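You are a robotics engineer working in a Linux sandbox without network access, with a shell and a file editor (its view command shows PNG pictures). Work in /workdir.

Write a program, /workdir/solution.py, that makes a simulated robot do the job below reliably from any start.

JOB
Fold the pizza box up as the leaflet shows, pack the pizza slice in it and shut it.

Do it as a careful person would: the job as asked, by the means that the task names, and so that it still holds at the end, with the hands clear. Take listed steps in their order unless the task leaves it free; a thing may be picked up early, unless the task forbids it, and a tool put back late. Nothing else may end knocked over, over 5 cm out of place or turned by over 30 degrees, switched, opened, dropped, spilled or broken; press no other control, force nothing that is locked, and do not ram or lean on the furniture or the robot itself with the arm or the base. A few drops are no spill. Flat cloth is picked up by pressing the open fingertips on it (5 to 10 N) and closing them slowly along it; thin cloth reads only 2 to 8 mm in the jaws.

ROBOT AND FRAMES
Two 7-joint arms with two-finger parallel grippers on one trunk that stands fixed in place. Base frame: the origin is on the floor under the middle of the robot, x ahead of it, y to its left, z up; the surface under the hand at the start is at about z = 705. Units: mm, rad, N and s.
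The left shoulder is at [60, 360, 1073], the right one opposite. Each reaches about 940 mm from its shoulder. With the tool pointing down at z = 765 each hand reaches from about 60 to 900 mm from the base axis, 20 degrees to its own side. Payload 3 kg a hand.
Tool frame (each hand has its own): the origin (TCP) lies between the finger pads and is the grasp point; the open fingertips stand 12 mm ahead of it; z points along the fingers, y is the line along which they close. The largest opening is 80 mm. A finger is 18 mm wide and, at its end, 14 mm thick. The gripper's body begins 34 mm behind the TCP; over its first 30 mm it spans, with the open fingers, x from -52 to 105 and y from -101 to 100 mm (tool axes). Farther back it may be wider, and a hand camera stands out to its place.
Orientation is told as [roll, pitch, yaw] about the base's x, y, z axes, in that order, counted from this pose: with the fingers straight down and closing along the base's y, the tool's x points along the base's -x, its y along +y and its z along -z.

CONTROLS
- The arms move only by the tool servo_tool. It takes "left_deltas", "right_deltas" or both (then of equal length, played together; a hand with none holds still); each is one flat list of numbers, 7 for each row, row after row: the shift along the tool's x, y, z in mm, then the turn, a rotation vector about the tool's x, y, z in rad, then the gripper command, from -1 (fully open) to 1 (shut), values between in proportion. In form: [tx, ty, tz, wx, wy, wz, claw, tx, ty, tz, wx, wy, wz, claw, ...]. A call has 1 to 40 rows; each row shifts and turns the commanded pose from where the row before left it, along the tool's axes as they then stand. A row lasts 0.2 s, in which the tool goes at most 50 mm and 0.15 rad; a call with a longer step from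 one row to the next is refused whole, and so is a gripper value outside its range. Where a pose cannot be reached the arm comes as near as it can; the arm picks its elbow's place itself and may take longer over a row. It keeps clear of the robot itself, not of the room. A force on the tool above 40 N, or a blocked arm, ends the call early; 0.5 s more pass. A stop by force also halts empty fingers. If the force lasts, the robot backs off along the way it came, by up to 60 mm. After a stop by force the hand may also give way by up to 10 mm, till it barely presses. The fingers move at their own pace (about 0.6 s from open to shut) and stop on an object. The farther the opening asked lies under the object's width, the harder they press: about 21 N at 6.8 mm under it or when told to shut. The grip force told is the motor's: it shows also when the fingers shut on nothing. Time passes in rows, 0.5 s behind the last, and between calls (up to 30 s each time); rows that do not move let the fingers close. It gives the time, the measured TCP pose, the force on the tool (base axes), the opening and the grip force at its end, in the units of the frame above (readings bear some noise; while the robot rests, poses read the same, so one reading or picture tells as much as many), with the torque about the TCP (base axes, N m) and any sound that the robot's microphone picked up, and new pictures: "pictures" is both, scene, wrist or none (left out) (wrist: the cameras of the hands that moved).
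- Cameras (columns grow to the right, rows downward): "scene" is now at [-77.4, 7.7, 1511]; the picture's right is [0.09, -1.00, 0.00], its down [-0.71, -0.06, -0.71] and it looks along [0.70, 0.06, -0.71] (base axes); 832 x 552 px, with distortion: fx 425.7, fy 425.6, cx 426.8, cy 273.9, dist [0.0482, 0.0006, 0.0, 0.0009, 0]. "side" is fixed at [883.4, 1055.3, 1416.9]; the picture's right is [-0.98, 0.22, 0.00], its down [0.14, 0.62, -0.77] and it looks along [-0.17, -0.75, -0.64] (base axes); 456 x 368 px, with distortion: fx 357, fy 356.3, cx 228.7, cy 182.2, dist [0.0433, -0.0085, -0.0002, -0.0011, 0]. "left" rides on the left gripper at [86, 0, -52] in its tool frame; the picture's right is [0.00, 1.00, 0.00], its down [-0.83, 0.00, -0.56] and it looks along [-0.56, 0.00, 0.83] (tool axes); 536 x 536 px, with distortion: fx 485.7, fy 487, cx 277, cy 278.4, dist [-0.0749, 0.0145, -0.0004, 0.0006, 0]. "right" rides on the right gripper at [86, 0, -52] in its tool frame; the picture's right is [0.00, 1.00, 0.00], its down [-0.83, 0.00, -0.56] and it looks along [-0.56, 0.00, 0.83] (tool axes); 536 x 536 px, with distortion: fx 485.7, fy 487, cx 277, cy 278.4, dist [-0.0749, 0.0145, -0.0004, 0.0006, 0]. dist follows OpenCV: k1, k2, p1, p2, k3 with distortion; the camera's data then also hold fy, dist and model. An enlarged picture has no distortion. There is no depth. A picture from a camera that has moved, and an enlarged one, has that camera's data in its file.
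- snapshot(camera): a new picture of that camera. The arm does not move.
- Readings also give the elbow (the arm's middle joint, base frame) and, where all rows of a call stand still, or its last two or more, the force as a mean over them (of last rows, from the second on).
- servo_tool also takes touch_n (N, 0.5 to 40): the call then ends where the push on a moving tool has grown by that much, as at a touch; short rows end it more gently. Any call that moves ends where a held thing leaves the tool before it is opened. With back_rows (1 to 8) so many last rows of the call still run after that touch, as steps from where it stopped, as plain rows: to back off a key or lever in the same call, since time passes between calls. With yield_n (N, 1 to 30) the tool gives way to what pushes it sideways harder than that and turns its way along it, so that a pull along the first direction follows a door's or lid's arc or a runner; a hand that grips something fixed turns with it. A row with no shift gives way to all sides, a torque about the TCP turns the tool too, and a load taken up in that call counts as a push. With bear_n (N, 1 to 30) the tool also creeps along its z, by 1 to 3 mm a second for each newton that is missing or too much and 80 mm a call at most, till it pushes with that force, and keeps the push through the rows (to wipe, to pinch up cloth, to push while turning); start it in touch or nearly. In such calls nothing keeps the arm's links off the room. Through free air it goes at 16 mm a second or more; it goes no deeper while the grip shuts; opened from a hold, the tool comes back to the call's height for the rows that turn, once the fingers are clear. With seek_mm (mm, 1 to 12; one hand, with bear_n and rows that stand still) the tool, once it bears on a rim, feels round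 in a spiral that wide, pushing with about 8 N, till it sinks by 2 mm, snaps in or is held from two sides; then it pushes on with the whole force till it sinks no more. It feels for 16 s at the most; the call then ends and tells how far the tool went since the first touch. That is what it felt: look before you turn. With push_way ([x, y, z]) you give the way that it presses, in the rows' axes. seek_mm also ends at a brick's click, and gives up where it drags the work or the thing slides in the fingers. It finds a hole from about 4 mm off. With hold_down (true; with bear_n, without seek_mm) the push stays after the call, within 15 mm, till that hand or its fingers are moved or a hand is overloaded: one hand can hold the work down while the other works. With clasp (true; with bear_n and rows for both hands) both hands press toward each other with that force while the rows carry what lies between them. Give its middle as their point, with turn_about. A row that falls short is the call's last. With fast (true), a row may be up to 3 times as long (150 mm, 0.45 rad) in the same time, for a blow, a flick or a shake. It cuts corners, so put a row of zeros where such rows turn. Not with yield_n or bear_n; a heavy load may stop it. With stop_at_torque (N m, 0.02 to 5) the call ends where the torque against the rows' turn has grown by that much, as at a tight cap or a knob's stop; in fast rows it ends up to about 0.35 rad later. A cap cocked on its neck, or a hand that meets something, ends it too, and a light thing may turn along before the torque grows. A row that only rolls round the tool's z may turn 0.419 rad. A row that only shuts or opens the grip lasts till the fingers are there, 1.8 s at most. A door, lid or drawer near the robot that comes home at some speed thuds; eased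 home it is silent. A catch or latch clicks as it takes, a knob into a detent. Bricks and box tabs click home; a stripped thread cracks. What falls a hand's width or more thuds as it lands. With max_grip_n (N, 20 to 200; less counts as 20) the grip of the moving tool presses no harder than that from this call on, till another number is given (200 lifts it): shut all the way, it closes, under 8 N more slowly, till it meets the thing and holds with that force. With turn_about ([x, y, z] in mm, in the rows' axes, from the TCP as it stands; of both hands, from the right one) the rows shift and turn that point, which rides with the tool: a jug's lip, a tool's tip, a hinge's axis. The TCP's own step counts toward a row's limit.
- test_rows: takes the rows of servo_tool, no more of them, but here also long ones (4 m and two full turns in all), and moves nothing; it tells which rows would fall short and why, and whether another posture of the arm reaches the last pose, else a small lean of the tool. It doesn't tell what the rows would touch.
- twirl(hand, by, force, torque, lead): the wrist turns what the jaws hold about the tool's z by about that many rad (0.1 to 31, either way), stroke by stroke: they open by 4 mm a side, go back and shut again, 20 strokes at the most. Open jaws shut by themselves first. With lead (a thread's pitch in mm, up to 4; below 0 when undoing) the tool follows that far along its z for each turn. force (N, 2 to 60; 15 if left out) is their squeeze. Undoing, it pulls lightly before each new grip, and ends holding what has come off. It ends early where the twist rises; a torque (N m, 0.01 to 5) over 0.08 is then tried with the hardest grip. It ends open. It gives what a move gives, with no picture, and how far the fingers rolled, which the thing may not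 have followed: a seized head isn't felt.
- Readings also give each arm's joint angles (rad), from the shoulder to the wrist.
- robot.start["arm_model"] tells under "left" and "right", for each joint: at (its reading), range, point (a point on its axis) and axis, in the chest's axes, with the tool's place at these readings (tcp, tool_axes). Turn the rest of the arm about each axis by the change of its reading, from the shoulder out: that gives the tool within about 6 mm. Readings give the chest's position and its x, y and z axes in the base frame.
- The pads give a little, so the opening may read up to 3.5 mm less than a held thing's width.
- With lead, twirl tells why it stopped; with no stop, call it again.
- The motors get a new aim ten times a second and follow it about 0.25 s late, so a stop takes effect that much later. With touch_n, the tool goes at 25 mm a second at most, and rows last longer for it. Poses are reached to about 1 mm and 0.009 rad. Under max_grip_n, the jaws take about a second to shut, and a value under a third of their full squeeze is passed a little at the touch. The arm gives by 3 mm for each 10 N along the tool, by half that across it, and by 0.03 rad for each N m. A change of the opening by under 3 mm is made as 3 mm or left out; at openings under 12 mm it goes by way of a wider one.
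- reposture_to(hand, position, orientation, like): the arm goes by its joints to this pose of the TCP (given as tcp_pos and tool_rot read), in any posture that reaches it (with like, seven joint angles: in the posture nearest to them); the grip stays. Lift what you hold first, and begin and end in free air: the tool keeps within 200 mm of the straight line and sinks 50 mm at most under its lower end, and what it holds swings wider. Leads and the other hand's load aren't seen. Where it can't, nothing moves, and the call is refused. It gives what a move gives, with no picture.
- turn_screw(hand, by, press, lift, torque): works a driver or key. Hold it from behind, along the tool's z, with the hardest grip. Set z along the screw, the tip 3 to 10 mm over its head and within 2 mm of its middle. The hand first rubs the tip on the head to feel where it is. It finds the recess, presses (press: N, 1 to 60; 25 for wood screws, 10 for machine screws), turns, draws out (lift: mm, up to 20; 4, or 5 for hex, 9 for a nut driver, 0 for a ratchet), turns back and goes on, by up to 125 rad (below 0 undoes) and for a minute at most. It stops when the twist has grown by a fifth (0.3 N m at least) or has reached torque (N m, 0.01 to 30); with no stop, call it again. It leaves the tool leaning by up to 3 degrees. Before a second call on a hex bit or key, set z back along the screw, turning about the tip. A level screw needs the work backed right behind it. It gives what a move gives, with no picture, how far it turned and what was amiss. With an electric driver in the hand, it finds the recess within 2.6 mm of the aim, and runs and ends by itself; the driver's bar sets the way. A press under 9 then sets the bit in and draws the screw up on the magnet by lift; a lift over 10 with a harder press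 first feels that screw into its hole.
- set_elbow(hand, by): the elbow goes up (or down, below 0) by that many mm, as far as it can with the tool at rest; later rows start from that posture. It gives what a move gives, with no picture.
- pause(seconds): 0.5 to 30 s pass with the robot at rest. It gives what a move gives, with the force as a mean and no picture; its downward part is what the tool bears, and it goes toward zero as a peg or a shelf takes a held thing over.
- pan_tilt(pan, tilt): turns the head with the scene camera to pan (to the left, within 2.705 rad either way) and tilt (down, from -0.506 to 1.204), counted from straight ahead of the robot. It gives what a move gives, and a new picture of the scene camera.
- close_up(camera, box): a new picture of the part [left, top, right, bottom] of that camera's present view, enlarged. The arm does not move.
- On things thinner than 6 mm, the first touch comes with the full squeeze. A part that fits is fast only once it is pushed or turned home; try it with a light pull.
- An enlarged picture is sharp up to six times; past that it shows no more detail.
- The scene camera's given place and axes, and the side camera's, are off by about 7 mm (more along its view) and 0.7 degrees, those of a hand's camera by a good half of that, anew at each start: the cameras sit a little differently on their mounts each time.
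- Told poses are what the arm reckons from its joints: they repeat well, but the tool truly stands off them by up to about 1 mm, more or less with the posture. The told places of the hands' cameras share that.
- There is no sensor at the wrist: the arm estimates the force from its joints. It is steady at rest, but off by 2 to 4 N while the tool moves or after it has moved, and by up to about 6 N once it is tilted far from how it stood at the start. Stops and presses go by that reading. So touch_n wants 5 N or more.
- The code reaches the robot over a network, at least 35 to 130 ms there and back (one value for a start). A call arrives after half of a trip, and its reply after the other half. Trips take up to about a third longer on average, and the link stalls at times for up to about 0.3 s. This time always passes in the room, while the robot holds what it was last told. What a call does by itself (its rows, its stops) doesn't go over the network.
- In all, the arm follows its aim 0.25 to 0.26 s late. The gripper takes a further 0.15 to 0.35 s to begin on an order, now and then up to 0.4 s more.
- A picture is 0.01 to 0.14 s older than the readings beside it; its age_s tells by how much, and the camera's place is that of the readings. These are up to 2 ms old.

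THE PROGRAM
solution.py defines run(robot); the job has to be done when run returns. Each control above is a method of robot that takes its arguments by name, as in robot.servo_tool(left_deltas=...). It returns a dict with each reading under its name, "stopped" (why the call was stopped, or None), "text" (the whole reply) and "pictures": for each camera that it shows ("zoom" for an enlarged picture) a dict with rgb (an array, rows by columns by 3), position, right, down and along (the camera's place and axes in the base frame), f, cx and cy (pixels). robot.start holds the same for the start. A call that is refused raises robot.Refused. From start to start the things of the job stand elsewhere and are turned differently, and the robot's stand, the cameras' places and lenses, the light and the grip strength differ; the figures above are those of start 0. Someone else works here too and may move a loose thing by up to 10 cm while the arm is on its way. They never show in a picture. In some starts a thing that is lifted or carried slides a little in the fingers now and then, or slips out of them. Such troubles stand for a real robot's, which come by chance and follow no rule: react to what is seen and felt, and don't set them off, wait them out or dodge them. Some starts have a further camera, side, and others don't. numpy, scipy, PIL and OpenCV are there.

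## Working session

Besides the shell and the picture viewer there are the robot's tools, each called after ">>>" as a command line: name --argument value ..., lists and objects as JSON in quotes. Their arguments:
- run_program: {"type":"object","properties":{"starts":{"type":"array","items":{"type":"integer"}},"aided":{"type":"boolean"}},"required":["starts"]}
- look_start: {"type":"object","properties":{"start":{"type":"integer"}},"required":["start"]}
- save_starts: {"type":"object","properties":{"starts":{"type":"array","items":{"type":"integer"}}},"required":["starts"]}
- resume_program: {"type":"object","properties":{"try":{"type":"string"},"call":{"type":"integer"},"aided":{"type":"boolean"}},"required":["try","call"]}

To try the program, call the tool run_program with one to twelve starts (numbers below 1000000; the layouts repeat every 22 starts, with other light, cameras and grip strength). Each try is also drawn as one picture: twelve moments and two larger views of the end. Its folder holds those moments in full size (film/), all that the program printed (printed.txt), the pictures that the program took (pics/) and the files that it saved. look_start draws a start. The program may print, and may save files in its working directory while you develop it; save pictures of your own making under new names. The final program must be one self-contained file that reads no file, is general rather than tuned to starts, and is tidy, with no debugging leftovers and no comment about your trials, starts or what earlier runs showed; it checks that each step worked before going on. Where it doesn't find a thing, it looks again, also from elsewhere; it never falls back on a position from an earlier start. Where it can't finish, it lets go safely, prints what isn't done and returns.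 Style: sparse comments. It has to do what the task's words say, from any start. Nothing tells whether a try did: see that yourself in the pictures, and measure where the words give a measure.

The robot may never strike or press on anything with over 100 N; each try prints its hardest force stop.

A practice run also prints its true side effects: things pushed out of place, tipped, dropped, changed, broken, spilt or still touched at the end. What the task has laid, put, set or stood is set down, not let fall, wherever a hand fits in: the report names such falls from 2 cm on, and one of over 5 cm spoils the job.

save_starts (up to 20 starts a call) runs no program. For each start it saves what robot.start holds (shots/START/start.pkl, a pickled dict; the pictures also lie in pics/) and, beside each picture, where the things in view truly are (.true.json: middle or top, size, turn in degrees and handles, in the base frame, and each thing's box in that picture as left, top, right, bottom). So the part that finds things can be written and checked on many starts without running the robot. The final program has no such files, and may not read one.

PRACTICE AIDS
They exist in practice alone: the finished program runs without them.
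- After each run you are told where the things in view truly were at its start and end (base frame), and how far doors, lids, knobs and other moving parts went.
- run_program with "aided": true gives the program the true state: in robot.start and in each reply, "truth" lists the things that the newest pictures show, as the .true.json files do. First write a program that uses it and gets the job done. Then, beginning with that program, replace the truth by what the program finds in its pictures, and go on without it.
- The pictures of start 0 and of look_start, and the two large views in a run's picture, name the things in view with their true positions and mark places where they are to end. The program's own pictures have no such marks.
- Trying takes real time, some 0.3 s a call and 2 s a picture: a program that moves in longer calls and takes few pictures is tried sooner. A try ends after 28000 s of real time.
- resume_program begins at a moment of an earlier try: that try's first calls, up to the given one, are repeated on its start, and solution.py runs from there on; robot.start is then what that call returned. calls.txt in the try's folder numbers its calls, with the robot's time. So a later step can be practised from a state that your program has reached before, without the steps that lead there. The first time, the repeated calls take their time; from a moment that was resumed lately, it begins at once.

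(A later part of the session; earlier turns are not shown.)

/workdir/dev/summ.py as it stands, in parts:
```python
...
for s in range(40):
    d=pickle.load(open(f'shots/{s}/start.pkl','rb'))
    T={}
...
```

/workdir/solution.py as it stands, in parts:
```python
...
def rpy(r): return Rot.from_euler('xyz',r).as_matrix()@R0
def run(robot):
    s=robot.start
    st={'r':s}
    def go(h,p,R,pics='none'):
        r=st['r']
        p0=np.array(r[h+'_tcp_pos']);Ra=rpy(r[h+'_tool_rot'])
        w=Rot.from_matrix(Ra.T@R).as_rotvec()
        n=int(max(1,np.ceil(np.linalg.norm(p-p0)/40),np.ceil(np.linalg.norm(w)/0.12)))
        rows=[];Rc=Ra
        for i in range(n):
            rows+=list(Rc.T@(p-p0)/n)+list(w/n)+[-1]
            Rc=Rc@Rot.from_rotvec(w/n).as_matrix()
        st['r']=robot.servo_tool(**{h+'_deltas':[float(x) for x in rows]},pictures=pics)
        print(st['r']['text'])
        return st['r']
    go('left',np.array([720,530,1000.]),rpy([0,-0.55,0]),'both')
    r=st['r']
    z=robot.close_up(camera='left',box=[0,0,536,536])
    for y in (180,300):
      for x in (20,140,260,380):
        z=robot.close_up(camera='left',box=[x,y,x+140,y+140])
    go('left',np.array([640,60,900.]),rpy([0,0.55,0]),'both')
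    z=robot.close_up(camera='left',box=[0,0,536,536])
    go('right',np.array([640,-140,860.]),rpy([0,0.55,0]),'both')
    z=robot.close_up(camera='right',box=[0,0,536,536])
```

```bash
cd /workdir; python3 - <<'E'
from PIL import Image
d='runs/004_start0/pics/'
W=Image.new('RGB',(536*4,1072))
for i,n in enumerate(range(3,11)):
    W.paste(Image.open(d+f'{n:03d}_zoom.png'),((i%4)*536,(i//4)*536))
W.rotate(180).save('dev/leaf.png')
E
ls runs/004_start0/pics
```

```text
000_left.json
000_left.png
000_right.json
000_right.png
000_scene.json
000_scene.png
000_side.json
000_side.png
001_left.json
001_left.png
001_scene.json
001_scene.png
002_zoom.json
002_zoom.png
003_zoom.json
003_zoom.png
004_zoom.json
004_zoom.png
005_zoom.json
005_zoom.png
006_zoom.json
006_zoom.png
007_zoom.json
007_zoom.png
008_zoom.json
008_zoom.png
009_zoom.json
009_zoom.png
010_zoom.json
010_zoom.png
011_left.json
011_left.png
011_scene.json
011_scene.png
012_zoom.json
012_zoom.png
013_right.json
013_right.png
013_scene.json
013_scene.png
014_zoom.json
014_zoom.png
```

View /workdir/dev/leaf.png

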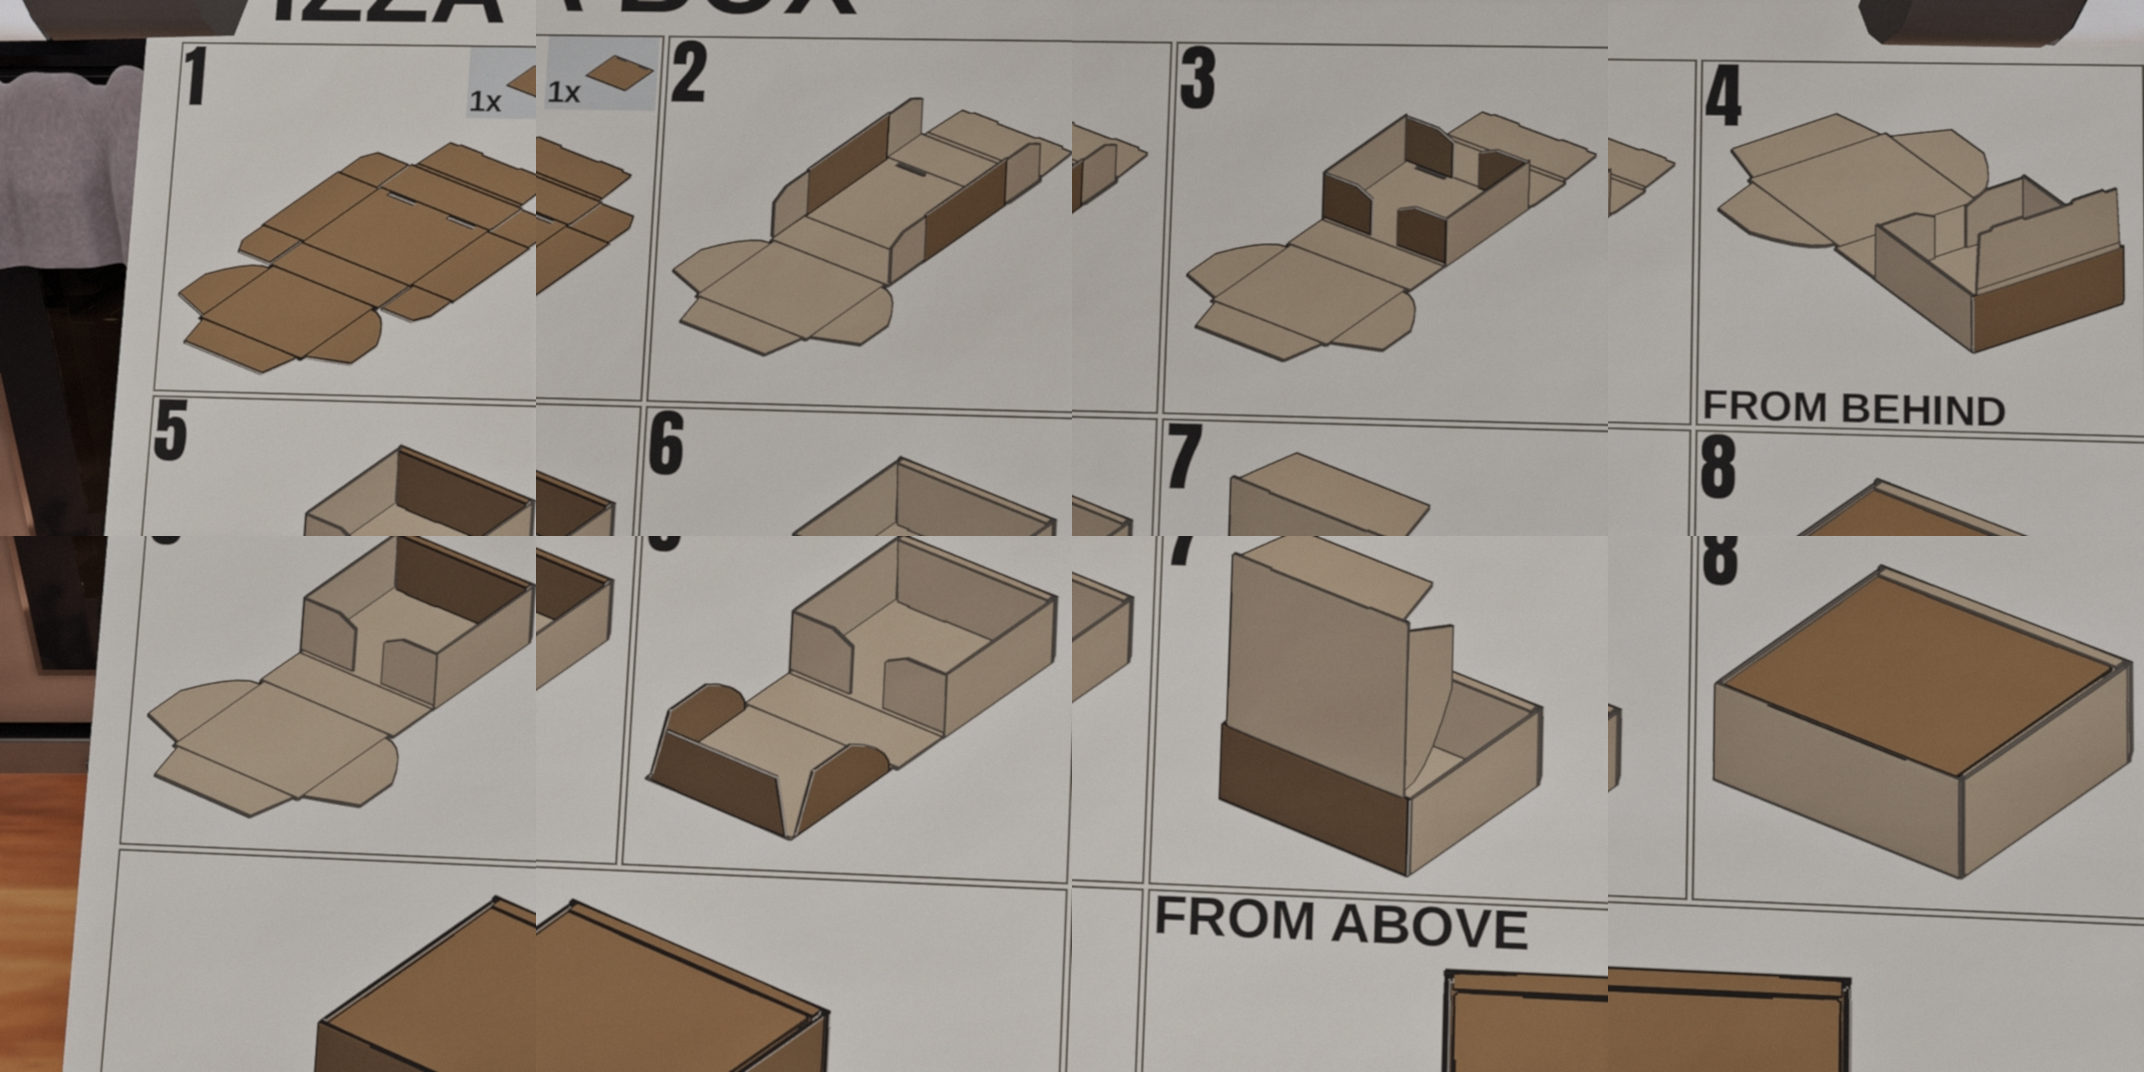

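```bash
cd /workdir
cat > dev/util.py <<'E'
import json, pickle, glob, numpy as np, cv2
from PIL import Image
def load(path):
    c=json.load(open(path.replace('.png','.json')))
    c={k:(np.array(v) if isinstance(v,list) else v) for k,v in c.items()}
    c['rgb']=np.array(Image.open(path).convert('RGB'))
    return c
def project(c,P):
    d=np.asarray(P,float)-c['position']
    z=d@c['along']; x=d@c['right']/z; y=d@c['down']/z
    if c.get('dist') is not None:
        k1,k2,p1,p2,k3=c['dist']; r2=x*x+y*y; g=1+k1*r2+k2*r2*r2+k3*r2**3
        x,y=x*g+2*p1*x*y+p2*(r2+2*x*x), y*g+p1*(r2+2*y*y)+2*p2*x*y
    return np.stack([c['f']*x+c['cx'],c.get('fy',c['f'])*y+c['cy']],-1)
def ortho(c,o,yaw,ur,vr,z,s):
    u=np.arange(ur[0],ur[1],1/s); v=np.arange(vr[0],vr[1],1/s)
    V,U=np.meshgrid(v,u)
    P=np.stack([o[0]+U*np.cos(yaw)-V*np.sin(yaw),o[1]+U*np.sin(yaw)+V*np.cos(yaw),np.full_like(U,z)],-1)
    m=project(c,P).astype(np.float32)
    return cv2.remap(c['rgb'],m[...,0],m[...,1],cv2.INTER_CUBIC)
def truth(s):
    T={}
    for f in glob.glob(f'/workdir/shots/{s}/pics/*.true.json'):
        for t in json.load(open(f))['things']: T[t['name']]=t
    return T
E
cat > dev/piv.py <<'E'
import sys; sys.path.insert(0,'/workdir/dev')
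from util import *
from collections import defaultdict
acc=defaultdict(list)
for s in range(22):
    T=truth(s); T.update(truth(s+22) if s+22<40 else {})
    c=np.array(T['pizza box']['centre']); 
    d=np.array(T['pizza box lid flap']['centre'])-np.array(T.get('pizza box inner wall',T['pizza box'])['centre']) if 'pizza box lid flap' in T else None
    if d is None: continue
    a=np.arctan2(-d[0],d[1]); R=np.array([[np.cos(a),np.sin(a),0],[-np.sin(a),np.cos(a),0],[0,0,1]])
    for n,t in T.items():
        for k in('centre','pivot','top'):
            if k in t and 'box' in n: acc[n,k].append(R@(np.array(t[k])-c))
for k,v in sorted(acc.items()): print(k,len(v),np.mean(v,0).round(2),np.std(v,0).round(1))
E
python3 dev/piv.py
python3 - <<'E'
s=open('/workdir/solution.py').read()
i=s.index("    go('left',np.array([720,530,1000.])")
s=s[:i].replace("print(st['r']['text'])","print(st['r']['stopped'],st['r'][h+'_tcp_pos'],st['r'][h+'_tool_rot'])").replace("def go(h,p,R,pics='none'):","def go(h,p,R,pics='none',claw=-1):").replace("+[-1]","+[claw]")
s+='''    go('right',np.array([520,-200,950.]),rpy([0,0,0]))
    for x,y in ((620,60),(740,60),(620,220),(740,220),(620,350),(740,350),(620,490),(740,490)):
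        go('left',np.array([x,y,810.]),rpy([0,0.45,0]))
        robot.pause(seconds=0.5)
        z=robot.close_up(camera='left',box=[0,0,536,536])
    go('left',np.array([520,200,950.]),rpy([0,0,0]))
    # left camera looks along -y at the right hand
    go('left',np.array([520,120,990.]),rpy([0,-0.976,-np.pi/2]))
    for yaw,claw in ((0,-1),(np.pi/2,-1),(np.pi/2,1)):
        go('right',np.array([520,-120,900.]),rpy([0,0,yaw]),claw=claw)
        r=robot.pause(seconds=0.8)
        z=robot.close_up(camera='left',box=[0,0,536,536])
        z=robot.close_up(camera='left',box=[197,198,357,358])
'''
open('/workdir/solution.py','w').write(s)
E
```

```text
('pizza box', 'centre') 20 [0. 0. 0.] [0. 0. 0.]
('pizza box back wall', 'centre') 20 [8.0000e-02 1.0383e+02 0.0000e+00] [0.4 0.4 0. ]
('pizza box back wall', 'pivot') 20 [6.000e-02 7.415e+01 0.000e+00] [0.4 0.4 0. ]
('pizza box front wall', 'centre') 15 [ 7.0000e-02 -1.0376e+02  0.0000e+00] [0.4 0.3 0. ]
('pizza box front wall', 'pivot') 15 [  0.09 -74.13   0.  ] [0.3 0.3 0. ]
('pizza box inner wall', 'centre') 19 [ 1.0000e-02 -1.6915e+02  0.0000e+00] [0.4 0.4 0. ]
('pizza box inner wall', 'pivot') 19 [ 8.0000e-02 -1.3996e+02  0.0000e+00] [0.5 0.4 0. ]
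('pizza box inside', 'top') 20 [0.08 1.66 2.  ] [0.5 0.4 0. ]
('pizza box leaflet', 'centre') 1 [202.08 417.54 132.  ] [0. 0. 0.]
('pizza box left back ear', 'centre') 20 [-105.91  100.15    0.  ] [0.4 0.5 0. ]
('pizza box left back ear', 'pivot') 20 [-106.79   70.69    0.  ] [0.5 0.4 0. ]
('pizza box left front ear', 'centre') 20 [-105.89 -100.11    0.  ] [0.4 0.4 0. ]
('pizza box left front ear', 'pivot') 20 [-106.67  -70.74    0.  ] [0.4 0.4 0. ]
('pizza box left lid wing', 'centre') 20 [-94.15 205.64   0.  ] [0.5 0.5 0. ]
('pizza box left lid wing', 'pivot') 20 [-71.97 202.33   0.  ] [0.4 0.3 0. ]
('pizza box left side', 'centre') 20 [-1.0616e+02  5.0000e-02  0.0000e+00] [0.4 0.4 0. ]
('pizza box left side', 'pivot') 20 [-76.47  -0.1    0.  ] [0.4 0.4 0. ]
('pizza box lid', 'centre') 20 [1.0000e-01 2.0224e+02 0.0000e+00] [0.5 0.4 0. ]
('pizza box lid', 'pivot') 20 [9.0000e-02 1.3306e+02 0.0000e+00] [0.5 0.4 0. ]
('pizza box lid flap', 'centre') 20 [1.0000e-02 2.9595e+02 0.0000e+00] [0.4 0.4 0. ]
('pizza box lid flap', 'pivot') 20 [6.0000e-02 2.7108e+02 0.0000e+00] [0.6 0.5 0. ]
('pizza box right back ear', 'centre') 18 [106.04 100.14   0.  ] [0.5 0.3 0. ]
('pizza box right back ear', 'pivot') 18 [106.62  70.69   0.  ] [0.4 0.4 0. ]
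('pizza box right front ear', 'centre') 7 [ 105.87 -100.06    0.  ] [0.3 0.4 0. ]
('pizza box right front ear', 'pivot') 7 [106.61 -70.84   0.  ] [0.4 0.3 0. ]
('pizza box right lid wing', 'centre') 19 [ 94.25 205.58   0.  ] [0.6 0.3 0. ]
('pizza box right lid wing', 'pivot') 19 [ 71.87 202.34   0.  ] [0.4 0.3 0. ]
('pizza box right side', 'centre') 15 [106.18   0.14   0.  ] [0.4 0.5 0. ]
('pizza box right side', 'pivot') 15 [7.653e+01 1.000e-02 0.000e+00] [0.3 0.5 0. ]
('pizza box wall top', 'centre') 17 [ 8.0000e-02 -1.3677e+02  0.0000e+00] [0.3 0.4 0. ]
('pizza box wall top', 'pivot') 17 [-1.0000e-01 -1.3305e+02  0.0000e+00] [0.4 0.4 0. ]
```

>>> run_program --starts '[0]'

```text
start 0: the program ran to its end; ended at 42 s after 39 calls; force stops 0; side effects: none; picture: runs/005_start0/film.png
truly, at the start (base frame, mm): pizza box middle [685.0, 222.0, 706.0], turned 1.0 degrees; pizza slice middle [682.0, -125.0, 726.0], turned -88.0 degrees; pizza box inside top [685.0, 224.0, 708.0], turned 1.0 degrees; pizza box left back ear middle [578.0, 321.0, 706.0], turned to 0.0 degrees (shut 90.0, open 0.0); pizza box left lid wing middle [588.0, 426.0, 706.0], turned to 0.0 degrees (shut 90.0, open 0.0); pizza box left side middle [579.0, 221.0, 706.0], turned to -0.0 degrees (shut 90.0, open 0.0); pizza box back wall middle [684.0, 326.0, 706.0], turned to -0.0 degrees (shut 90.0, open 0.0); pizza box lid middle [682.0, 424.0, 706.0], turned to 0.0 degrees (shut 90.0, open 0.0); pizza box left front ear middle [581.0, 120.0, 706.0], turned to -0.0 degrees (shut 90.0, open 0.0); pizza box lid flap middle [681.0, 518.0, 706.0], turned to 0.0 degrees (shut 90.0, open 0.0); pizza plate middle [687.0, -125.0, 714.0], turned -88.0 degrees; pizza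 box right back ear middle [790.0, 324.0, 706.0], turned to 0.0 degrees (shut 90.0, open 0.0); pizza box front wall middle [687.0, 118.0, 706.0], turned to -0.0 degrees (shut 90.0, open 0.0); pizza box right lid wing middle [776.0, 429.0, 706.0], turned to 0.0 degrees (shut 90.0, open 0.0); pizza box inner wall middle [688.0, 53.0, 706.0], turned to -0.0 degrees (shut 90.0, open 0.0); pizza box right side middle [791.0, 224.0, 706.0], turned to -0.0 degrees (shut 90.0, open 0.0)
truly, at the end (base frame, mm): pizza box middle [685.0, 222.0, 706.0], turned 1.0 degrees; pizza slice middle [682.0, -125.0, 726.0], turned -88.0 degrees; pizza box inside top [685.0, 224.0, 708.0], turned 1.0 degrees; pizza plate middle [687.0, -125.0, 714.0], turned -88.0 degrees; pizza box left front ear middle [581.0, 120.0, 706.0], turned to -0.0 degrees (shut 90.0, open 0.0); pizza box left side middle [579.0, 221.0, 706.0], turned to -0.0 degrees (shut 90.0, open 0.0); pizza box inner wall middle [688.0, 53.0, 706.0], turned to -0.0 degrees (shut 90.0, open 0.0); pizza box wall top middle [687.0, 85.0, 706.0], turned to -0.0 degrees (shut 90.0, open 0.0); pizza box front wall middle [687.0, 118.0, 706.0], turned to -0.0 degrees (shut 90.0, open 0.0); pizza box left back ear middle [578.0, 321.0, 706.0], turned to 0.0 degrees (shut 90.0, open 0.0); pizza box back wall middle [684.0, 326.0, 706.0], turned to -0.0 degrees (shut 90.0, open 0.0); pizza box right front ear middle [793.0, 123.0, 706.0], turned to -0.0 degrees (shut 90.0, open 0.0); pizza box right side middle [791.0, 224.0, 706.0], turned to -0.0 degrees (shut 90.0, open 0.0); pizza box left lid wing middle [588.0, 426.0, 706.0], turned to 0.0 degrees (shut 90.0, open 0.0); pizza box right back ear middle [790.0, 324.0, 706.0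], turned to 0.0 degrees (shut 90.0, open 0.0); pizza box lid middle [682.0, 424.0, 706.0], turned to 0.0 degrees (shut 90.0, open 0.0)
truly, parts that move: pizza box left back ear turns from 90 (shut) to 0 (open) degrees: 0 at the start, 0 to 0 on the way, 0 at the end; pizza box left lid wing turns from 90 (shut) to 0 (open) degrees: 0 at the start, 0 to 0 on the way, 0 at the end; pizza box left side turns from 90 (shut) to 0 (open) degrees: -0 at the start, -0 to -0 on the way, -0 at the end; pizza box back wall turns from 90 (shut) to 0 (open) degrees: -0 at the start, -0 to -0 on the way, -0 at the end; pizza box lid turns from 90 (shut) to 0 (open) degrees: 0 at the start, 0 to 0 on the way, 0 at the end; pizza box left front ear turns from 90 (shut) to 0 (open) degrees: -0 at the start, -0 to -0 on the way, -0 at the end; pizza box lid flap turns from 90 (shut) to 0 (open) degrees: 0 at the start, 0 to 0 on the way, 0 at the end; pizza box right back ear turns from 90 (shut) to 0 (open) degrees: 0 at the start, 0 to 0 on the way, 0 at the end
None [519.8, -199.8, 950.1] [0.002, 0.002, 0.002]
None [620.7, 59.7, 810.4] [0.0, 0.45, 0.0]
None [710.2, 60.8, 810.1] [-0.003, 0.448, 0.002]
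None [621.2, 219.1, 809.6] [0.005, 0.448, -0.006]
None [739.3, 222.1, 810.3] [-0.005, 0.45, -0.002]
None [619.1, 348.5, 810.3] [0.002, 0.45, 0.009]
None [740.5, 350.4, 810.7] [0.004, 0.454, 0.0]
None [620.3, 490.0, 808.4] [-0.009, 0.451, -0.005]
None [740.3, 489.3, 811.1] [0.004, 0.451, 0.002]
None [518.8, 200.7, 949.0] [0.0, -0.005, 0.002]
None [520.0, 119.7, 990.0] [0.004, -0.974, -1.574]
None [519.9, -120.2, 900.2] [-0.002, 0.002, 0.0]
None [520.1, -120.2, 900.1] [-0.005, -0.004, 1.578]
None [520.2, -120.2, 900.0] [0.004, 0.007, 1.564]
```

```bash
cd /workdir; python3 - <<'E'
import sys; sys.path.insert(0,'dev')
from util import *
fs=sorted(glob.glob('runs/005_start0/pics/*zoom.png')); print(fs)
W=Image.new('RGB',(536*3,1072))
for i,f in enumerate(fs[8:]):
    W.paste(Image.open(f).rotate(180),((i//2)*536,(i%2)*536))
W.save('dev/grip.png')
s=3
acc=0;wt=0
for f in fs[:8]:
    c=load(f)
    yy,xx=np.mgrid[:536,:536]
    w=np.exp(-((xx-268)**2+(yy-230)**2)/(2*70**2))*(yy<415)
    c2=dict(c); c2['rgb']=w.astype(np.float32)
    a=ortho(c,(685,222),np.radians(0.7),(-150,150),(-220,340),708,s).astype(float)
    b=np.maximum(ortho(c2,(685,222),np.radians(0.7),(-150,150),(-220,340),708,s),0)[...,None]**3
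    acc=acc+a*b; wt=wt+b
im=np.ascontiguousarray((acc/(wt+1e-30)).clip(0,255).astype(np.uint8))
cv2.imwrite('dev/ortho_raw.png',im[...,::-1])
for u in range(-150,151,50):
    cv2.line(im,(0,(u+150)*s),(12,(u+150)*s),(0,0,255)); cv2.putText(im,str(u),(14,(u+150)*s+4),0,0.4,(0,0,255))
for v in range(-200,341,50):
    cv2.line(im,((v+220)*s,0),((v+220)*s,12),(0,0,255)); cv2.putText(im,str(v),((v+220)*s,24),0,0.4,(0,0,255))
Image.fromarray(im).save('dev/ortho.png')
E
```

```text
['runs/005_start0/pics/004_zoom.png', 'runs/005_start0/pics/008_zoom.png', 'runs/005_start0/pics/012_zoom.png', 'runs/005_start0/pics/015_zoom.png', 'runs/005_start0/pics/019_zoom.png', 'runs/005_start0/pics/022_zoom.png', 'runs/005_start0/pics/026_zoom.png', 'runs/005_start0/pics/029_zoom.png', 'runs/005_start0/pics/036_zoom.png', 'runs/005_start0/pics/037_zoom.png', 'runs/005_start0/pics/040_zoom.png', 'runs/005_start0/pics/041_zoom.png', 'runs/005_start0/pics/045_zoom.png', 'runs/005_start0/pics/046_zoom.png']
```

View /workdir/dev/grip.png

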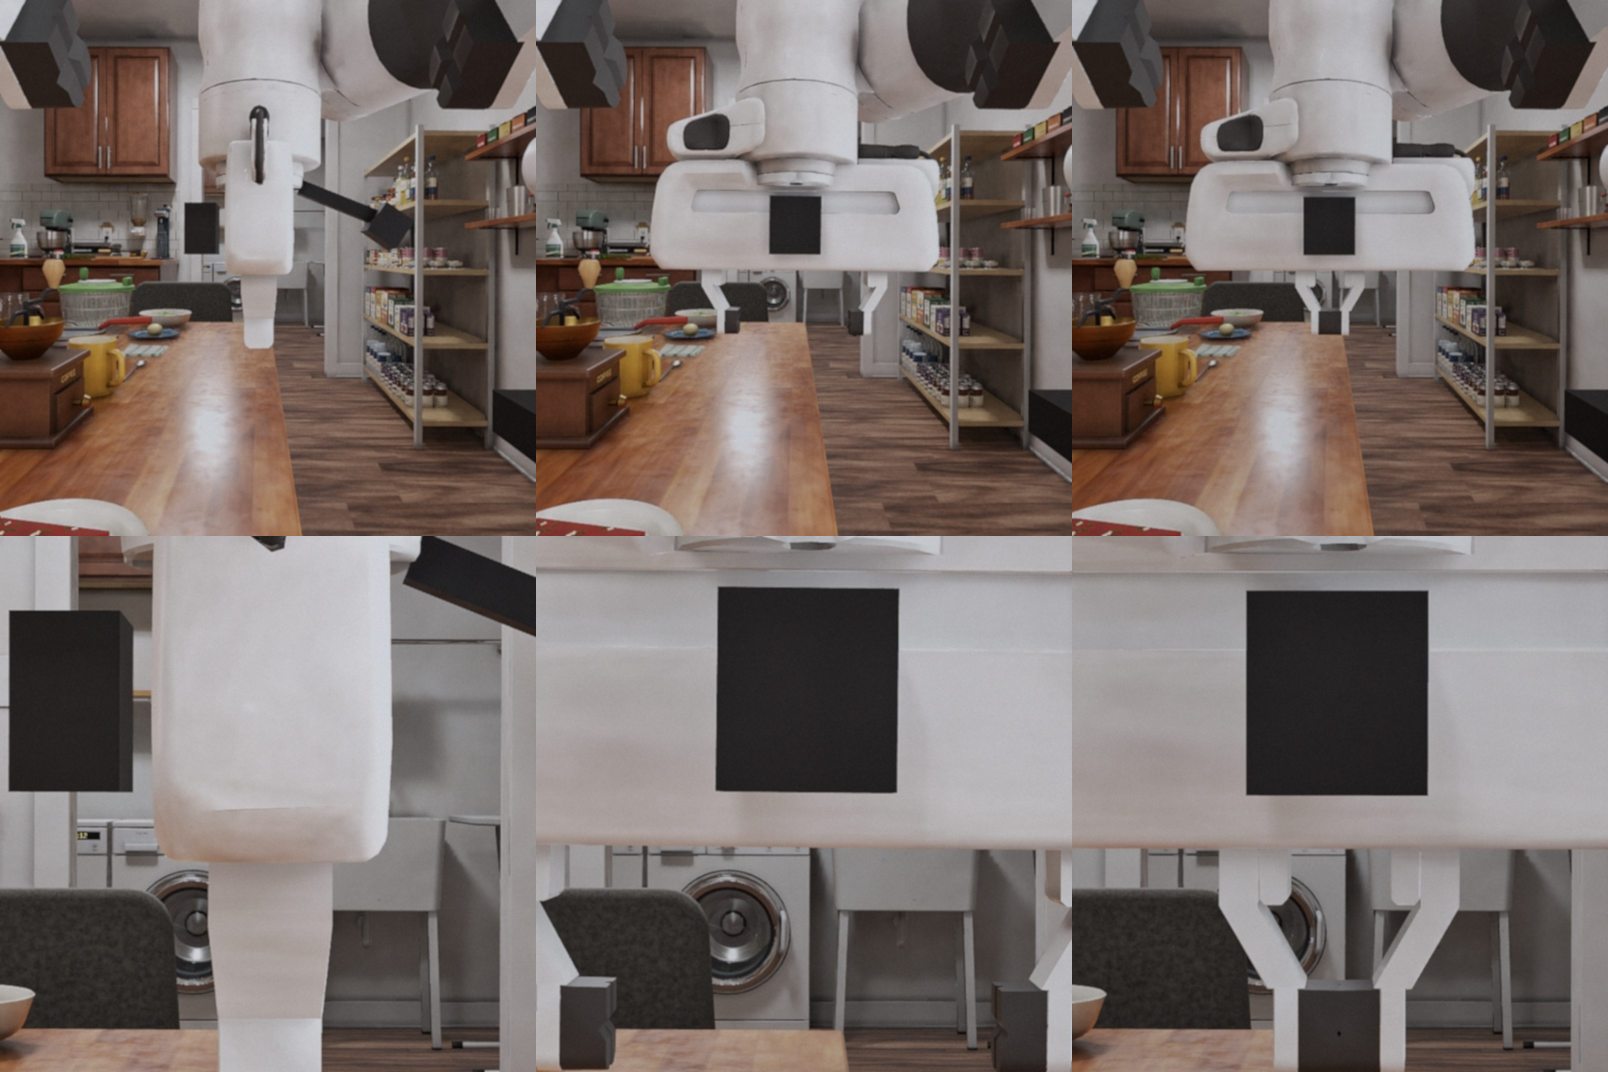

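View /workdir/dev/ortho.png

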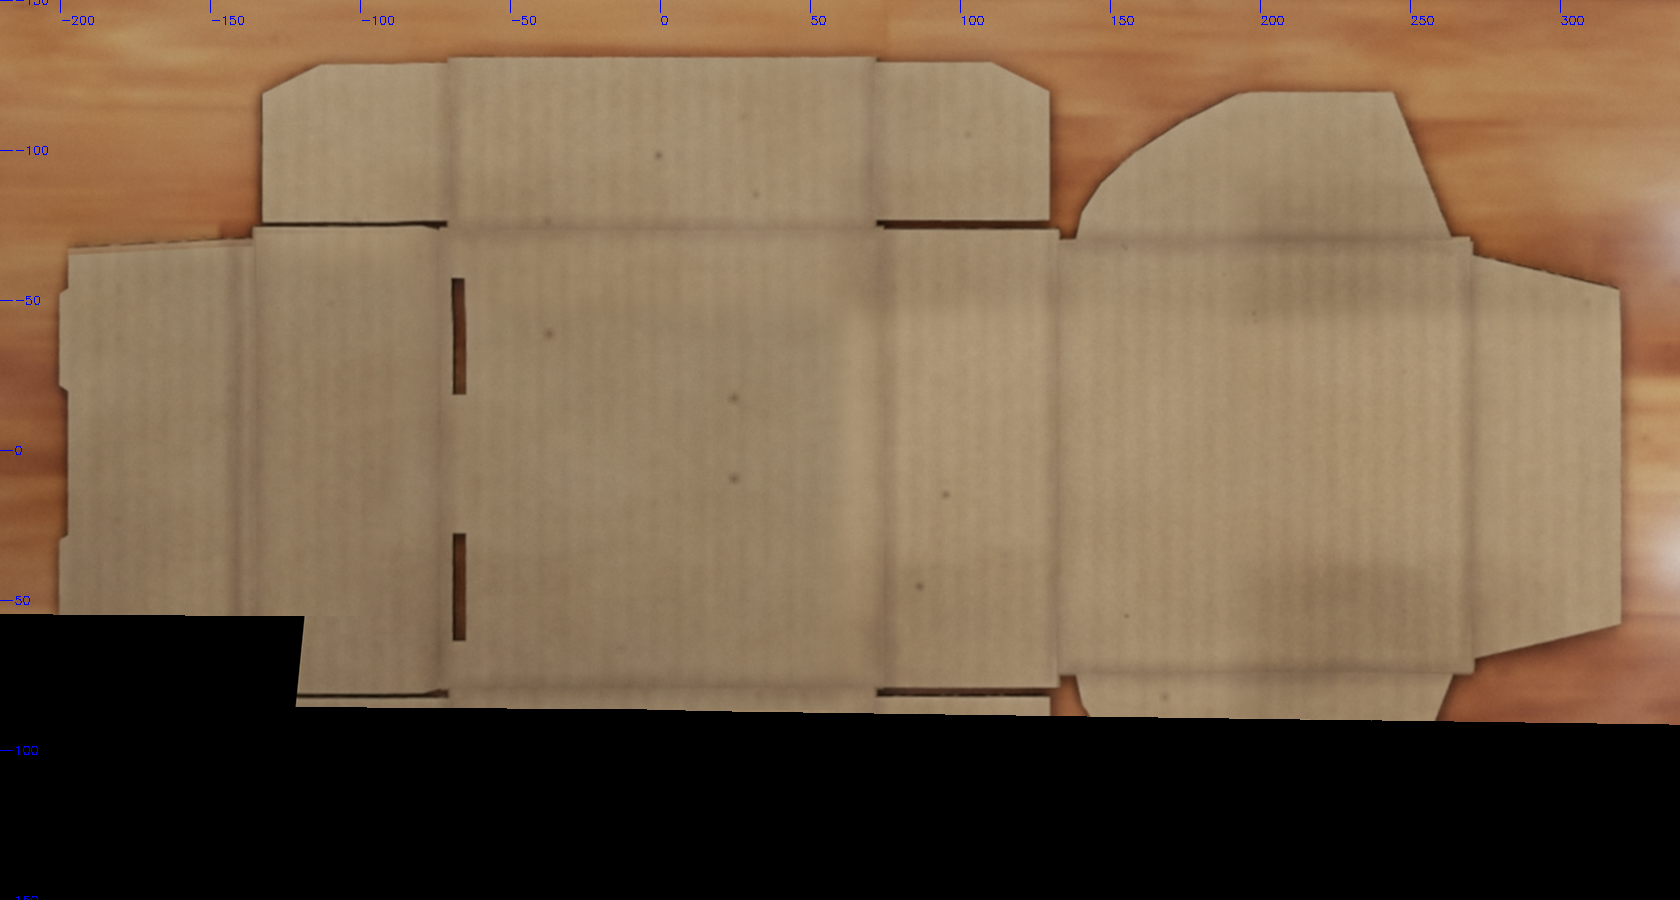

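```bash
cd /workdir
python3 - <<'E'
import sys; sys.path.insert(0,'dev')
from util import *
W=Image.new('RGB',(4*480,6*290))
for s in range(22):
    d=pickle.load(open(f'shots/{s}/start.pkl','rb'))
    im=None
    for cam in ('side','scene','right','left'):
        if cam not in d['pictures']: continue
        c=d['pictures'][cam]
        if cam=='scene' and np.linalg.norm(c['position'][:2])>1500: continue
        if cam=='scene': continue
        a=ortho(c,(0,0),0,(350,1150),(-600,730),705,0.36)
        c2=dict(c); m=np.ones(c['rgb'].shape[:2],np.float32)
        if cam in('left','right'): m[420:,:110]=0; m[420:,440:]=0
        c2['rgb']=m; b=ortho(c2,(0,0),0,(350,1150),(-600,730),705,0.36)>0.99
        if im is None: im=a
        else: im[b]=a[b]
    im=np.ascontiguousarray(im[::-1,::-1])
    for x in (400,500,600,700,800,900): 
        y=int((1150-x)*0.36); cv2.line(im,(0,y),(479,y),(0,255,255) if x==500 else (0,0,255),1) if x in(500,) else cv2.line(im,(0,y),(15,y),(0,255,255),1)
    cv2.line(im,(int(730*.36),270),(int(730*.36),290),(0,255,255),1)
    cv2.putText(im,str(s),(5,20),0,0.7,(0,255,0),2)
    W.paste(Image.fromarray(im),((s%4)*480,(s//4)*290))
W.save('dev/ov0.png')
E
```

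```text
(no output)
```

View /workdir/dev/ov0.png

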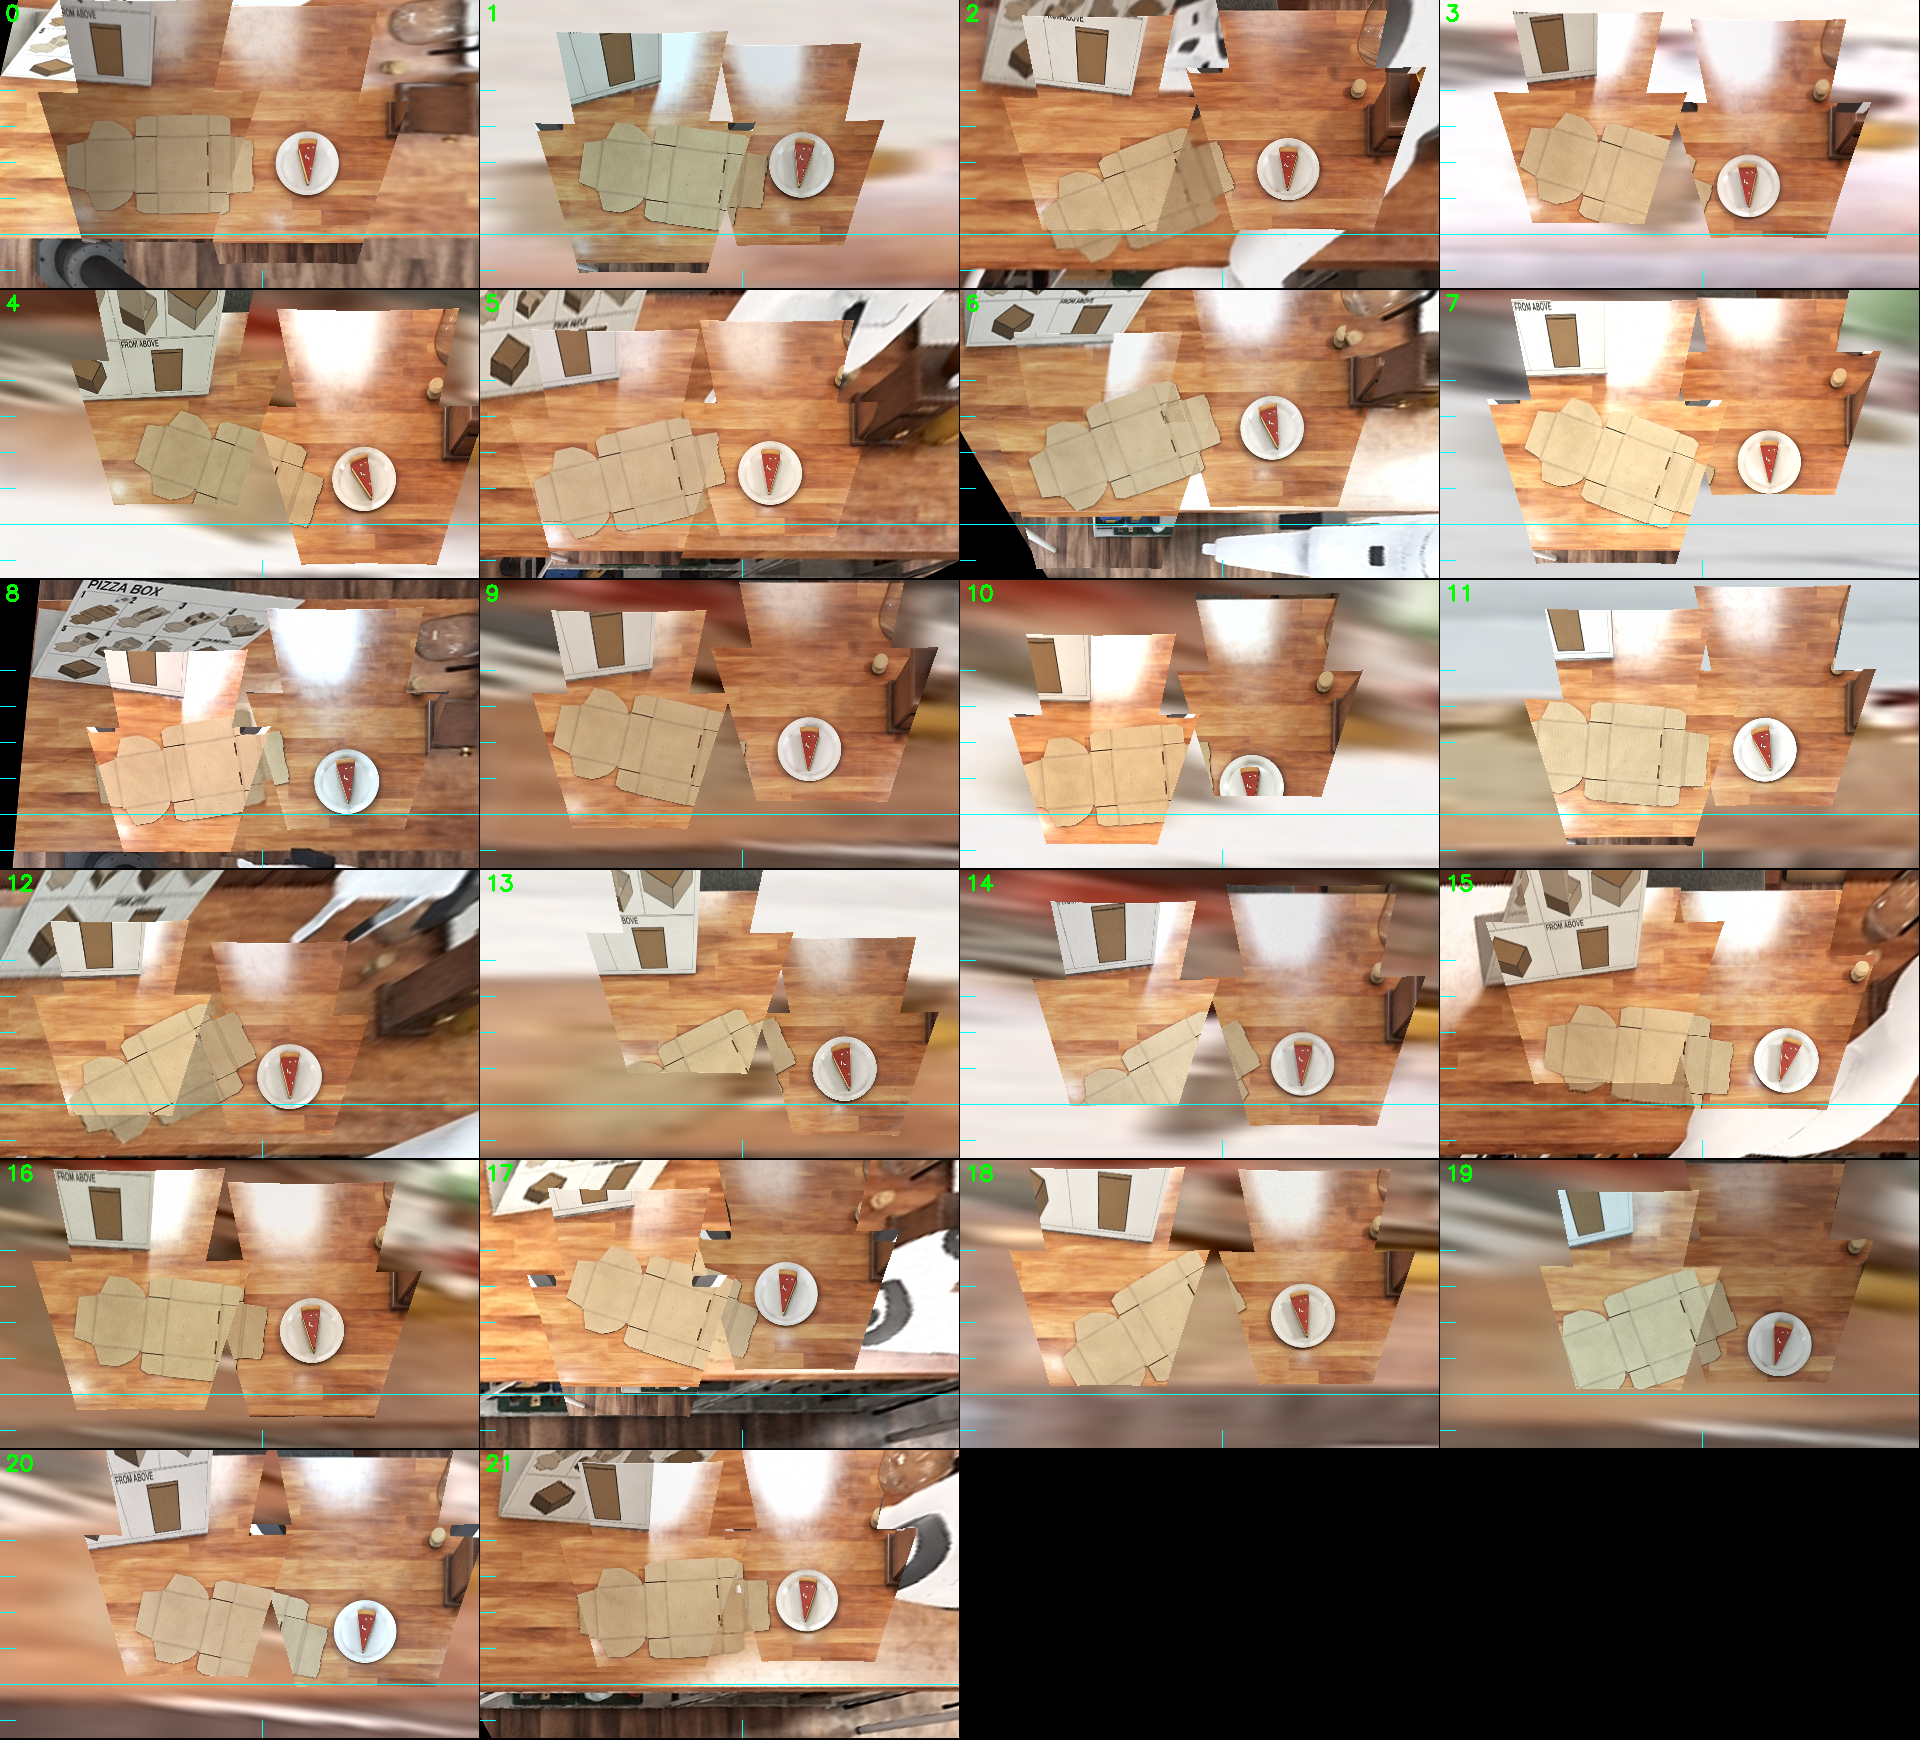

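```bash
cd /workdir
cat > dev/lib.py <<'E'
import numpy as np
from scipy.spatial.transform import Rotation as Rot
R0=np.diag([-1.,1,-1])
HANDS=('left','right')
rad=np.radians
def A(*x): return np.array(x,float)
def unit(v): v=np.asarray(v,float); return v/np.linalg.norm(v)
def rpy(r): return Rot.from_euler('xyz',r).as_matrix()@R0
def rv(w): return Rot.from_rotvec(w).as_matrix()
def Rz(d): return rv([0,0,rad(d)])
def ori(yaw,lu=0,lv=0):
    """tool down at yaw (deg), then leaned: body toward +u by lu, toward +v by lv"""
    return rv(rad([-lv,lu,0]))@Rz(yaw)@R0
TIP=A(0,0,12)
def claw_of(gap): return float(np.clip(1-gap/40,-1,1))
class Rig:
    def __init__(s,robot):
        s.robot=robot; s.r=robot.start; s.cmd={}; s.claw={}
        s.log=open('log.txt','w')
        s.o=np.zeros(3); s.B=np.eye(3)
        for h in HANDS:
            s.sync(h); g=s.r[h+'_finger_gap']; s.claw[h]=1. if g<3 else claw_of(g)
    def sync(s,h): s.cmd[h]=(np.array(s.r[h+'_tcp_pos'],float),rpy(s.r[h+'_tool_rot']))
    def frame(s,x,y,yaw,z=705.): s.o=A(x,y,z); s.B=Rz(yaw)
    def W(s,p,R,pt=TIP):
        R=s.B@R; return (s.o+s.B@np.asarray(p,float)-R@pt,R)
    def tip(s,h,pt=TIP): return s.B.T@(np.array(s.r[h+'_tcp_pos'])+rpy(s.r[h+'_tool_rot'])@pt-s.o)
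    def F(s,h): return s.B.T@np.array(s.r[h+'_contact_force'])
    def dense(s,h,way,step,turn=0.13):
        p,R=s.cmd[h]; c=s.claw[h]; out=[]
        for w in way:
            q,Q=w[:2]; c=w[2] if len(w)>2 and w[2] is not None else c; st=w[3] if len(w)>3 else step
            a=Rot.from_matrix(R.T@Q).as_rotvec()
            n=int(max(1,np.ceil(np.linalg.norm(q-p)/st-1e-6),np.ceil(np.linalg.norm(a)/turn)))
            out+=[(p+(q-p)*i/n,R@rv(a*i/n),c) for i in range(1,n+1)]
            p,R=q,Q
        return out
    def go(s,left=None,right=None,step=40,pictures='none',**o):
        P={h:s.dense(h,w,step) for h,w in (('left',left),('right',right)) if w}
        n=max(map(len,P.values()))
        for h in P: P[h]+=[P[h][-1]]*(n-len(P[h]))
        for k in range(0,n,40):
            a={}
            for h in P:
                p,R=s.cmd[h]; rows=[]
                for q,Q,c in P[h][k:k+40]:
                    rows+=[*(R.T@(q-p)),*Rot.from_matrix(R.T@Q).as_rotvec(),c]; p,R=q,Q
                a[h+'_deltas']=[float(x) for x in rows]; s.cmd[h]=(p,R); s.claw[h]=c
            s.r=s.robot.servo_tool(**a,pictures=pictures if k+40>=n else 'none',**o)
            s.log.write(s.r['text']+'\n\n'); s.log.flush()
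            ex=[l for l in s.r['text'].split('\n') if not any(l.startswith(x) for x in('t:','left_','right_','chest','head','left joints','right joints','stops so'))]
            if ex: print('  !',s.r['t'],' | '.join(ex)[:260])
            if s.r['stopped'] or 'bear_n' in o or 'out of reach' in s.r['text']:
                for h in P: s.sync(h)
            if s.r['stopped']: break
        return s.r
    def ang(s,*cams):
        T={}
        for c in cams or ('scene',):
            r=s.robot.snapshot(camera=c)
            for t in r.get('truth',[]): T[t['name']]=t
        s.T=T
        sh=lambda n:''.join(w[0].upper()+w[1:2] for w in n.split()[2:])
        b=T.get('pizza box')
        return ' '.join(f"{sh(n)}={t['now']:.0f}" for n,t in sorted(T.items()) if 'now' in t and abs(t['now'])>0.5 and 'box' in n)+(f" box={b['centre']} {b['yaw']} t{b['tilt']}" if b else '')
    def show(s,h,tag=''): print(tag,h[0],'tip',s.tip(h).round(1),'F',s.F(h).round(1))
def things(r): return {t['name']:t for t in r.get('truth',[])}
E
cat > dev/mk <<'E'
#!/bin/bash
cd /workdir; cat dev/lib.py dev/$1.py > solution.py; python3 -m py_compile solution.py
E
chmod +x dev/mk
cat > dev/e1.py <<'E'
def run(robot):
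    g=Rig(robot); T=things(robot.start)
    c=A(*T['pizza box']['centre']); d=A(*T['pizza box lid']['centre'])-c
    g.frame(c[0],c[1],np.degrees(np.arctan2(-d[0],d[1]))); W=g.W
    RH=ori(180,0,-15); RF=ori(0,0,0)
    g.go(left=[(*W((-150,45,150),RF),1)],right=[(*W((45,-150,200),ori(90)),1),W((45,-45,150),RH),W((45,-45,15),RH)])
    g.go(right=[W((45,-45,-3),RH)],step=1,touch_n=6); g.show('right','touch')
    g.go(right=[g.cmd['right']]*6,bear_n=20,hold_down=True); g.show('right','hold')
    g.go(left=[W((-152,45,10),RF)])
    g.go(left=[W((-152,45,-3),RF)],step=0.5,touch_n=5); g.show('left','table')
    z=g.tip('left')[2]+1.3
    g.go(left=[W((-152,45,z),RF)]*3); g.show('left','up')
    for u in np.arange(-147,-141.9,0.5):
        g.go(left=[W((u,45,z),RF)]*3); g.show('left',u)
        if abs(g.F('left')[0])>6: break
    L=-76.5-(u+9)
    print('L',L,g.ang('side'))
    for th in (4,8,15,25,40):
        g.go(left=[W((-76.5-9-L*np.cos(rad(th)),45,z+L*np.sin(rad(th))),RF)],step=2); g.show('left',th)
        print(g.ang('side','scene'))
E
dev/mk e1
```

```text
(no output)
```

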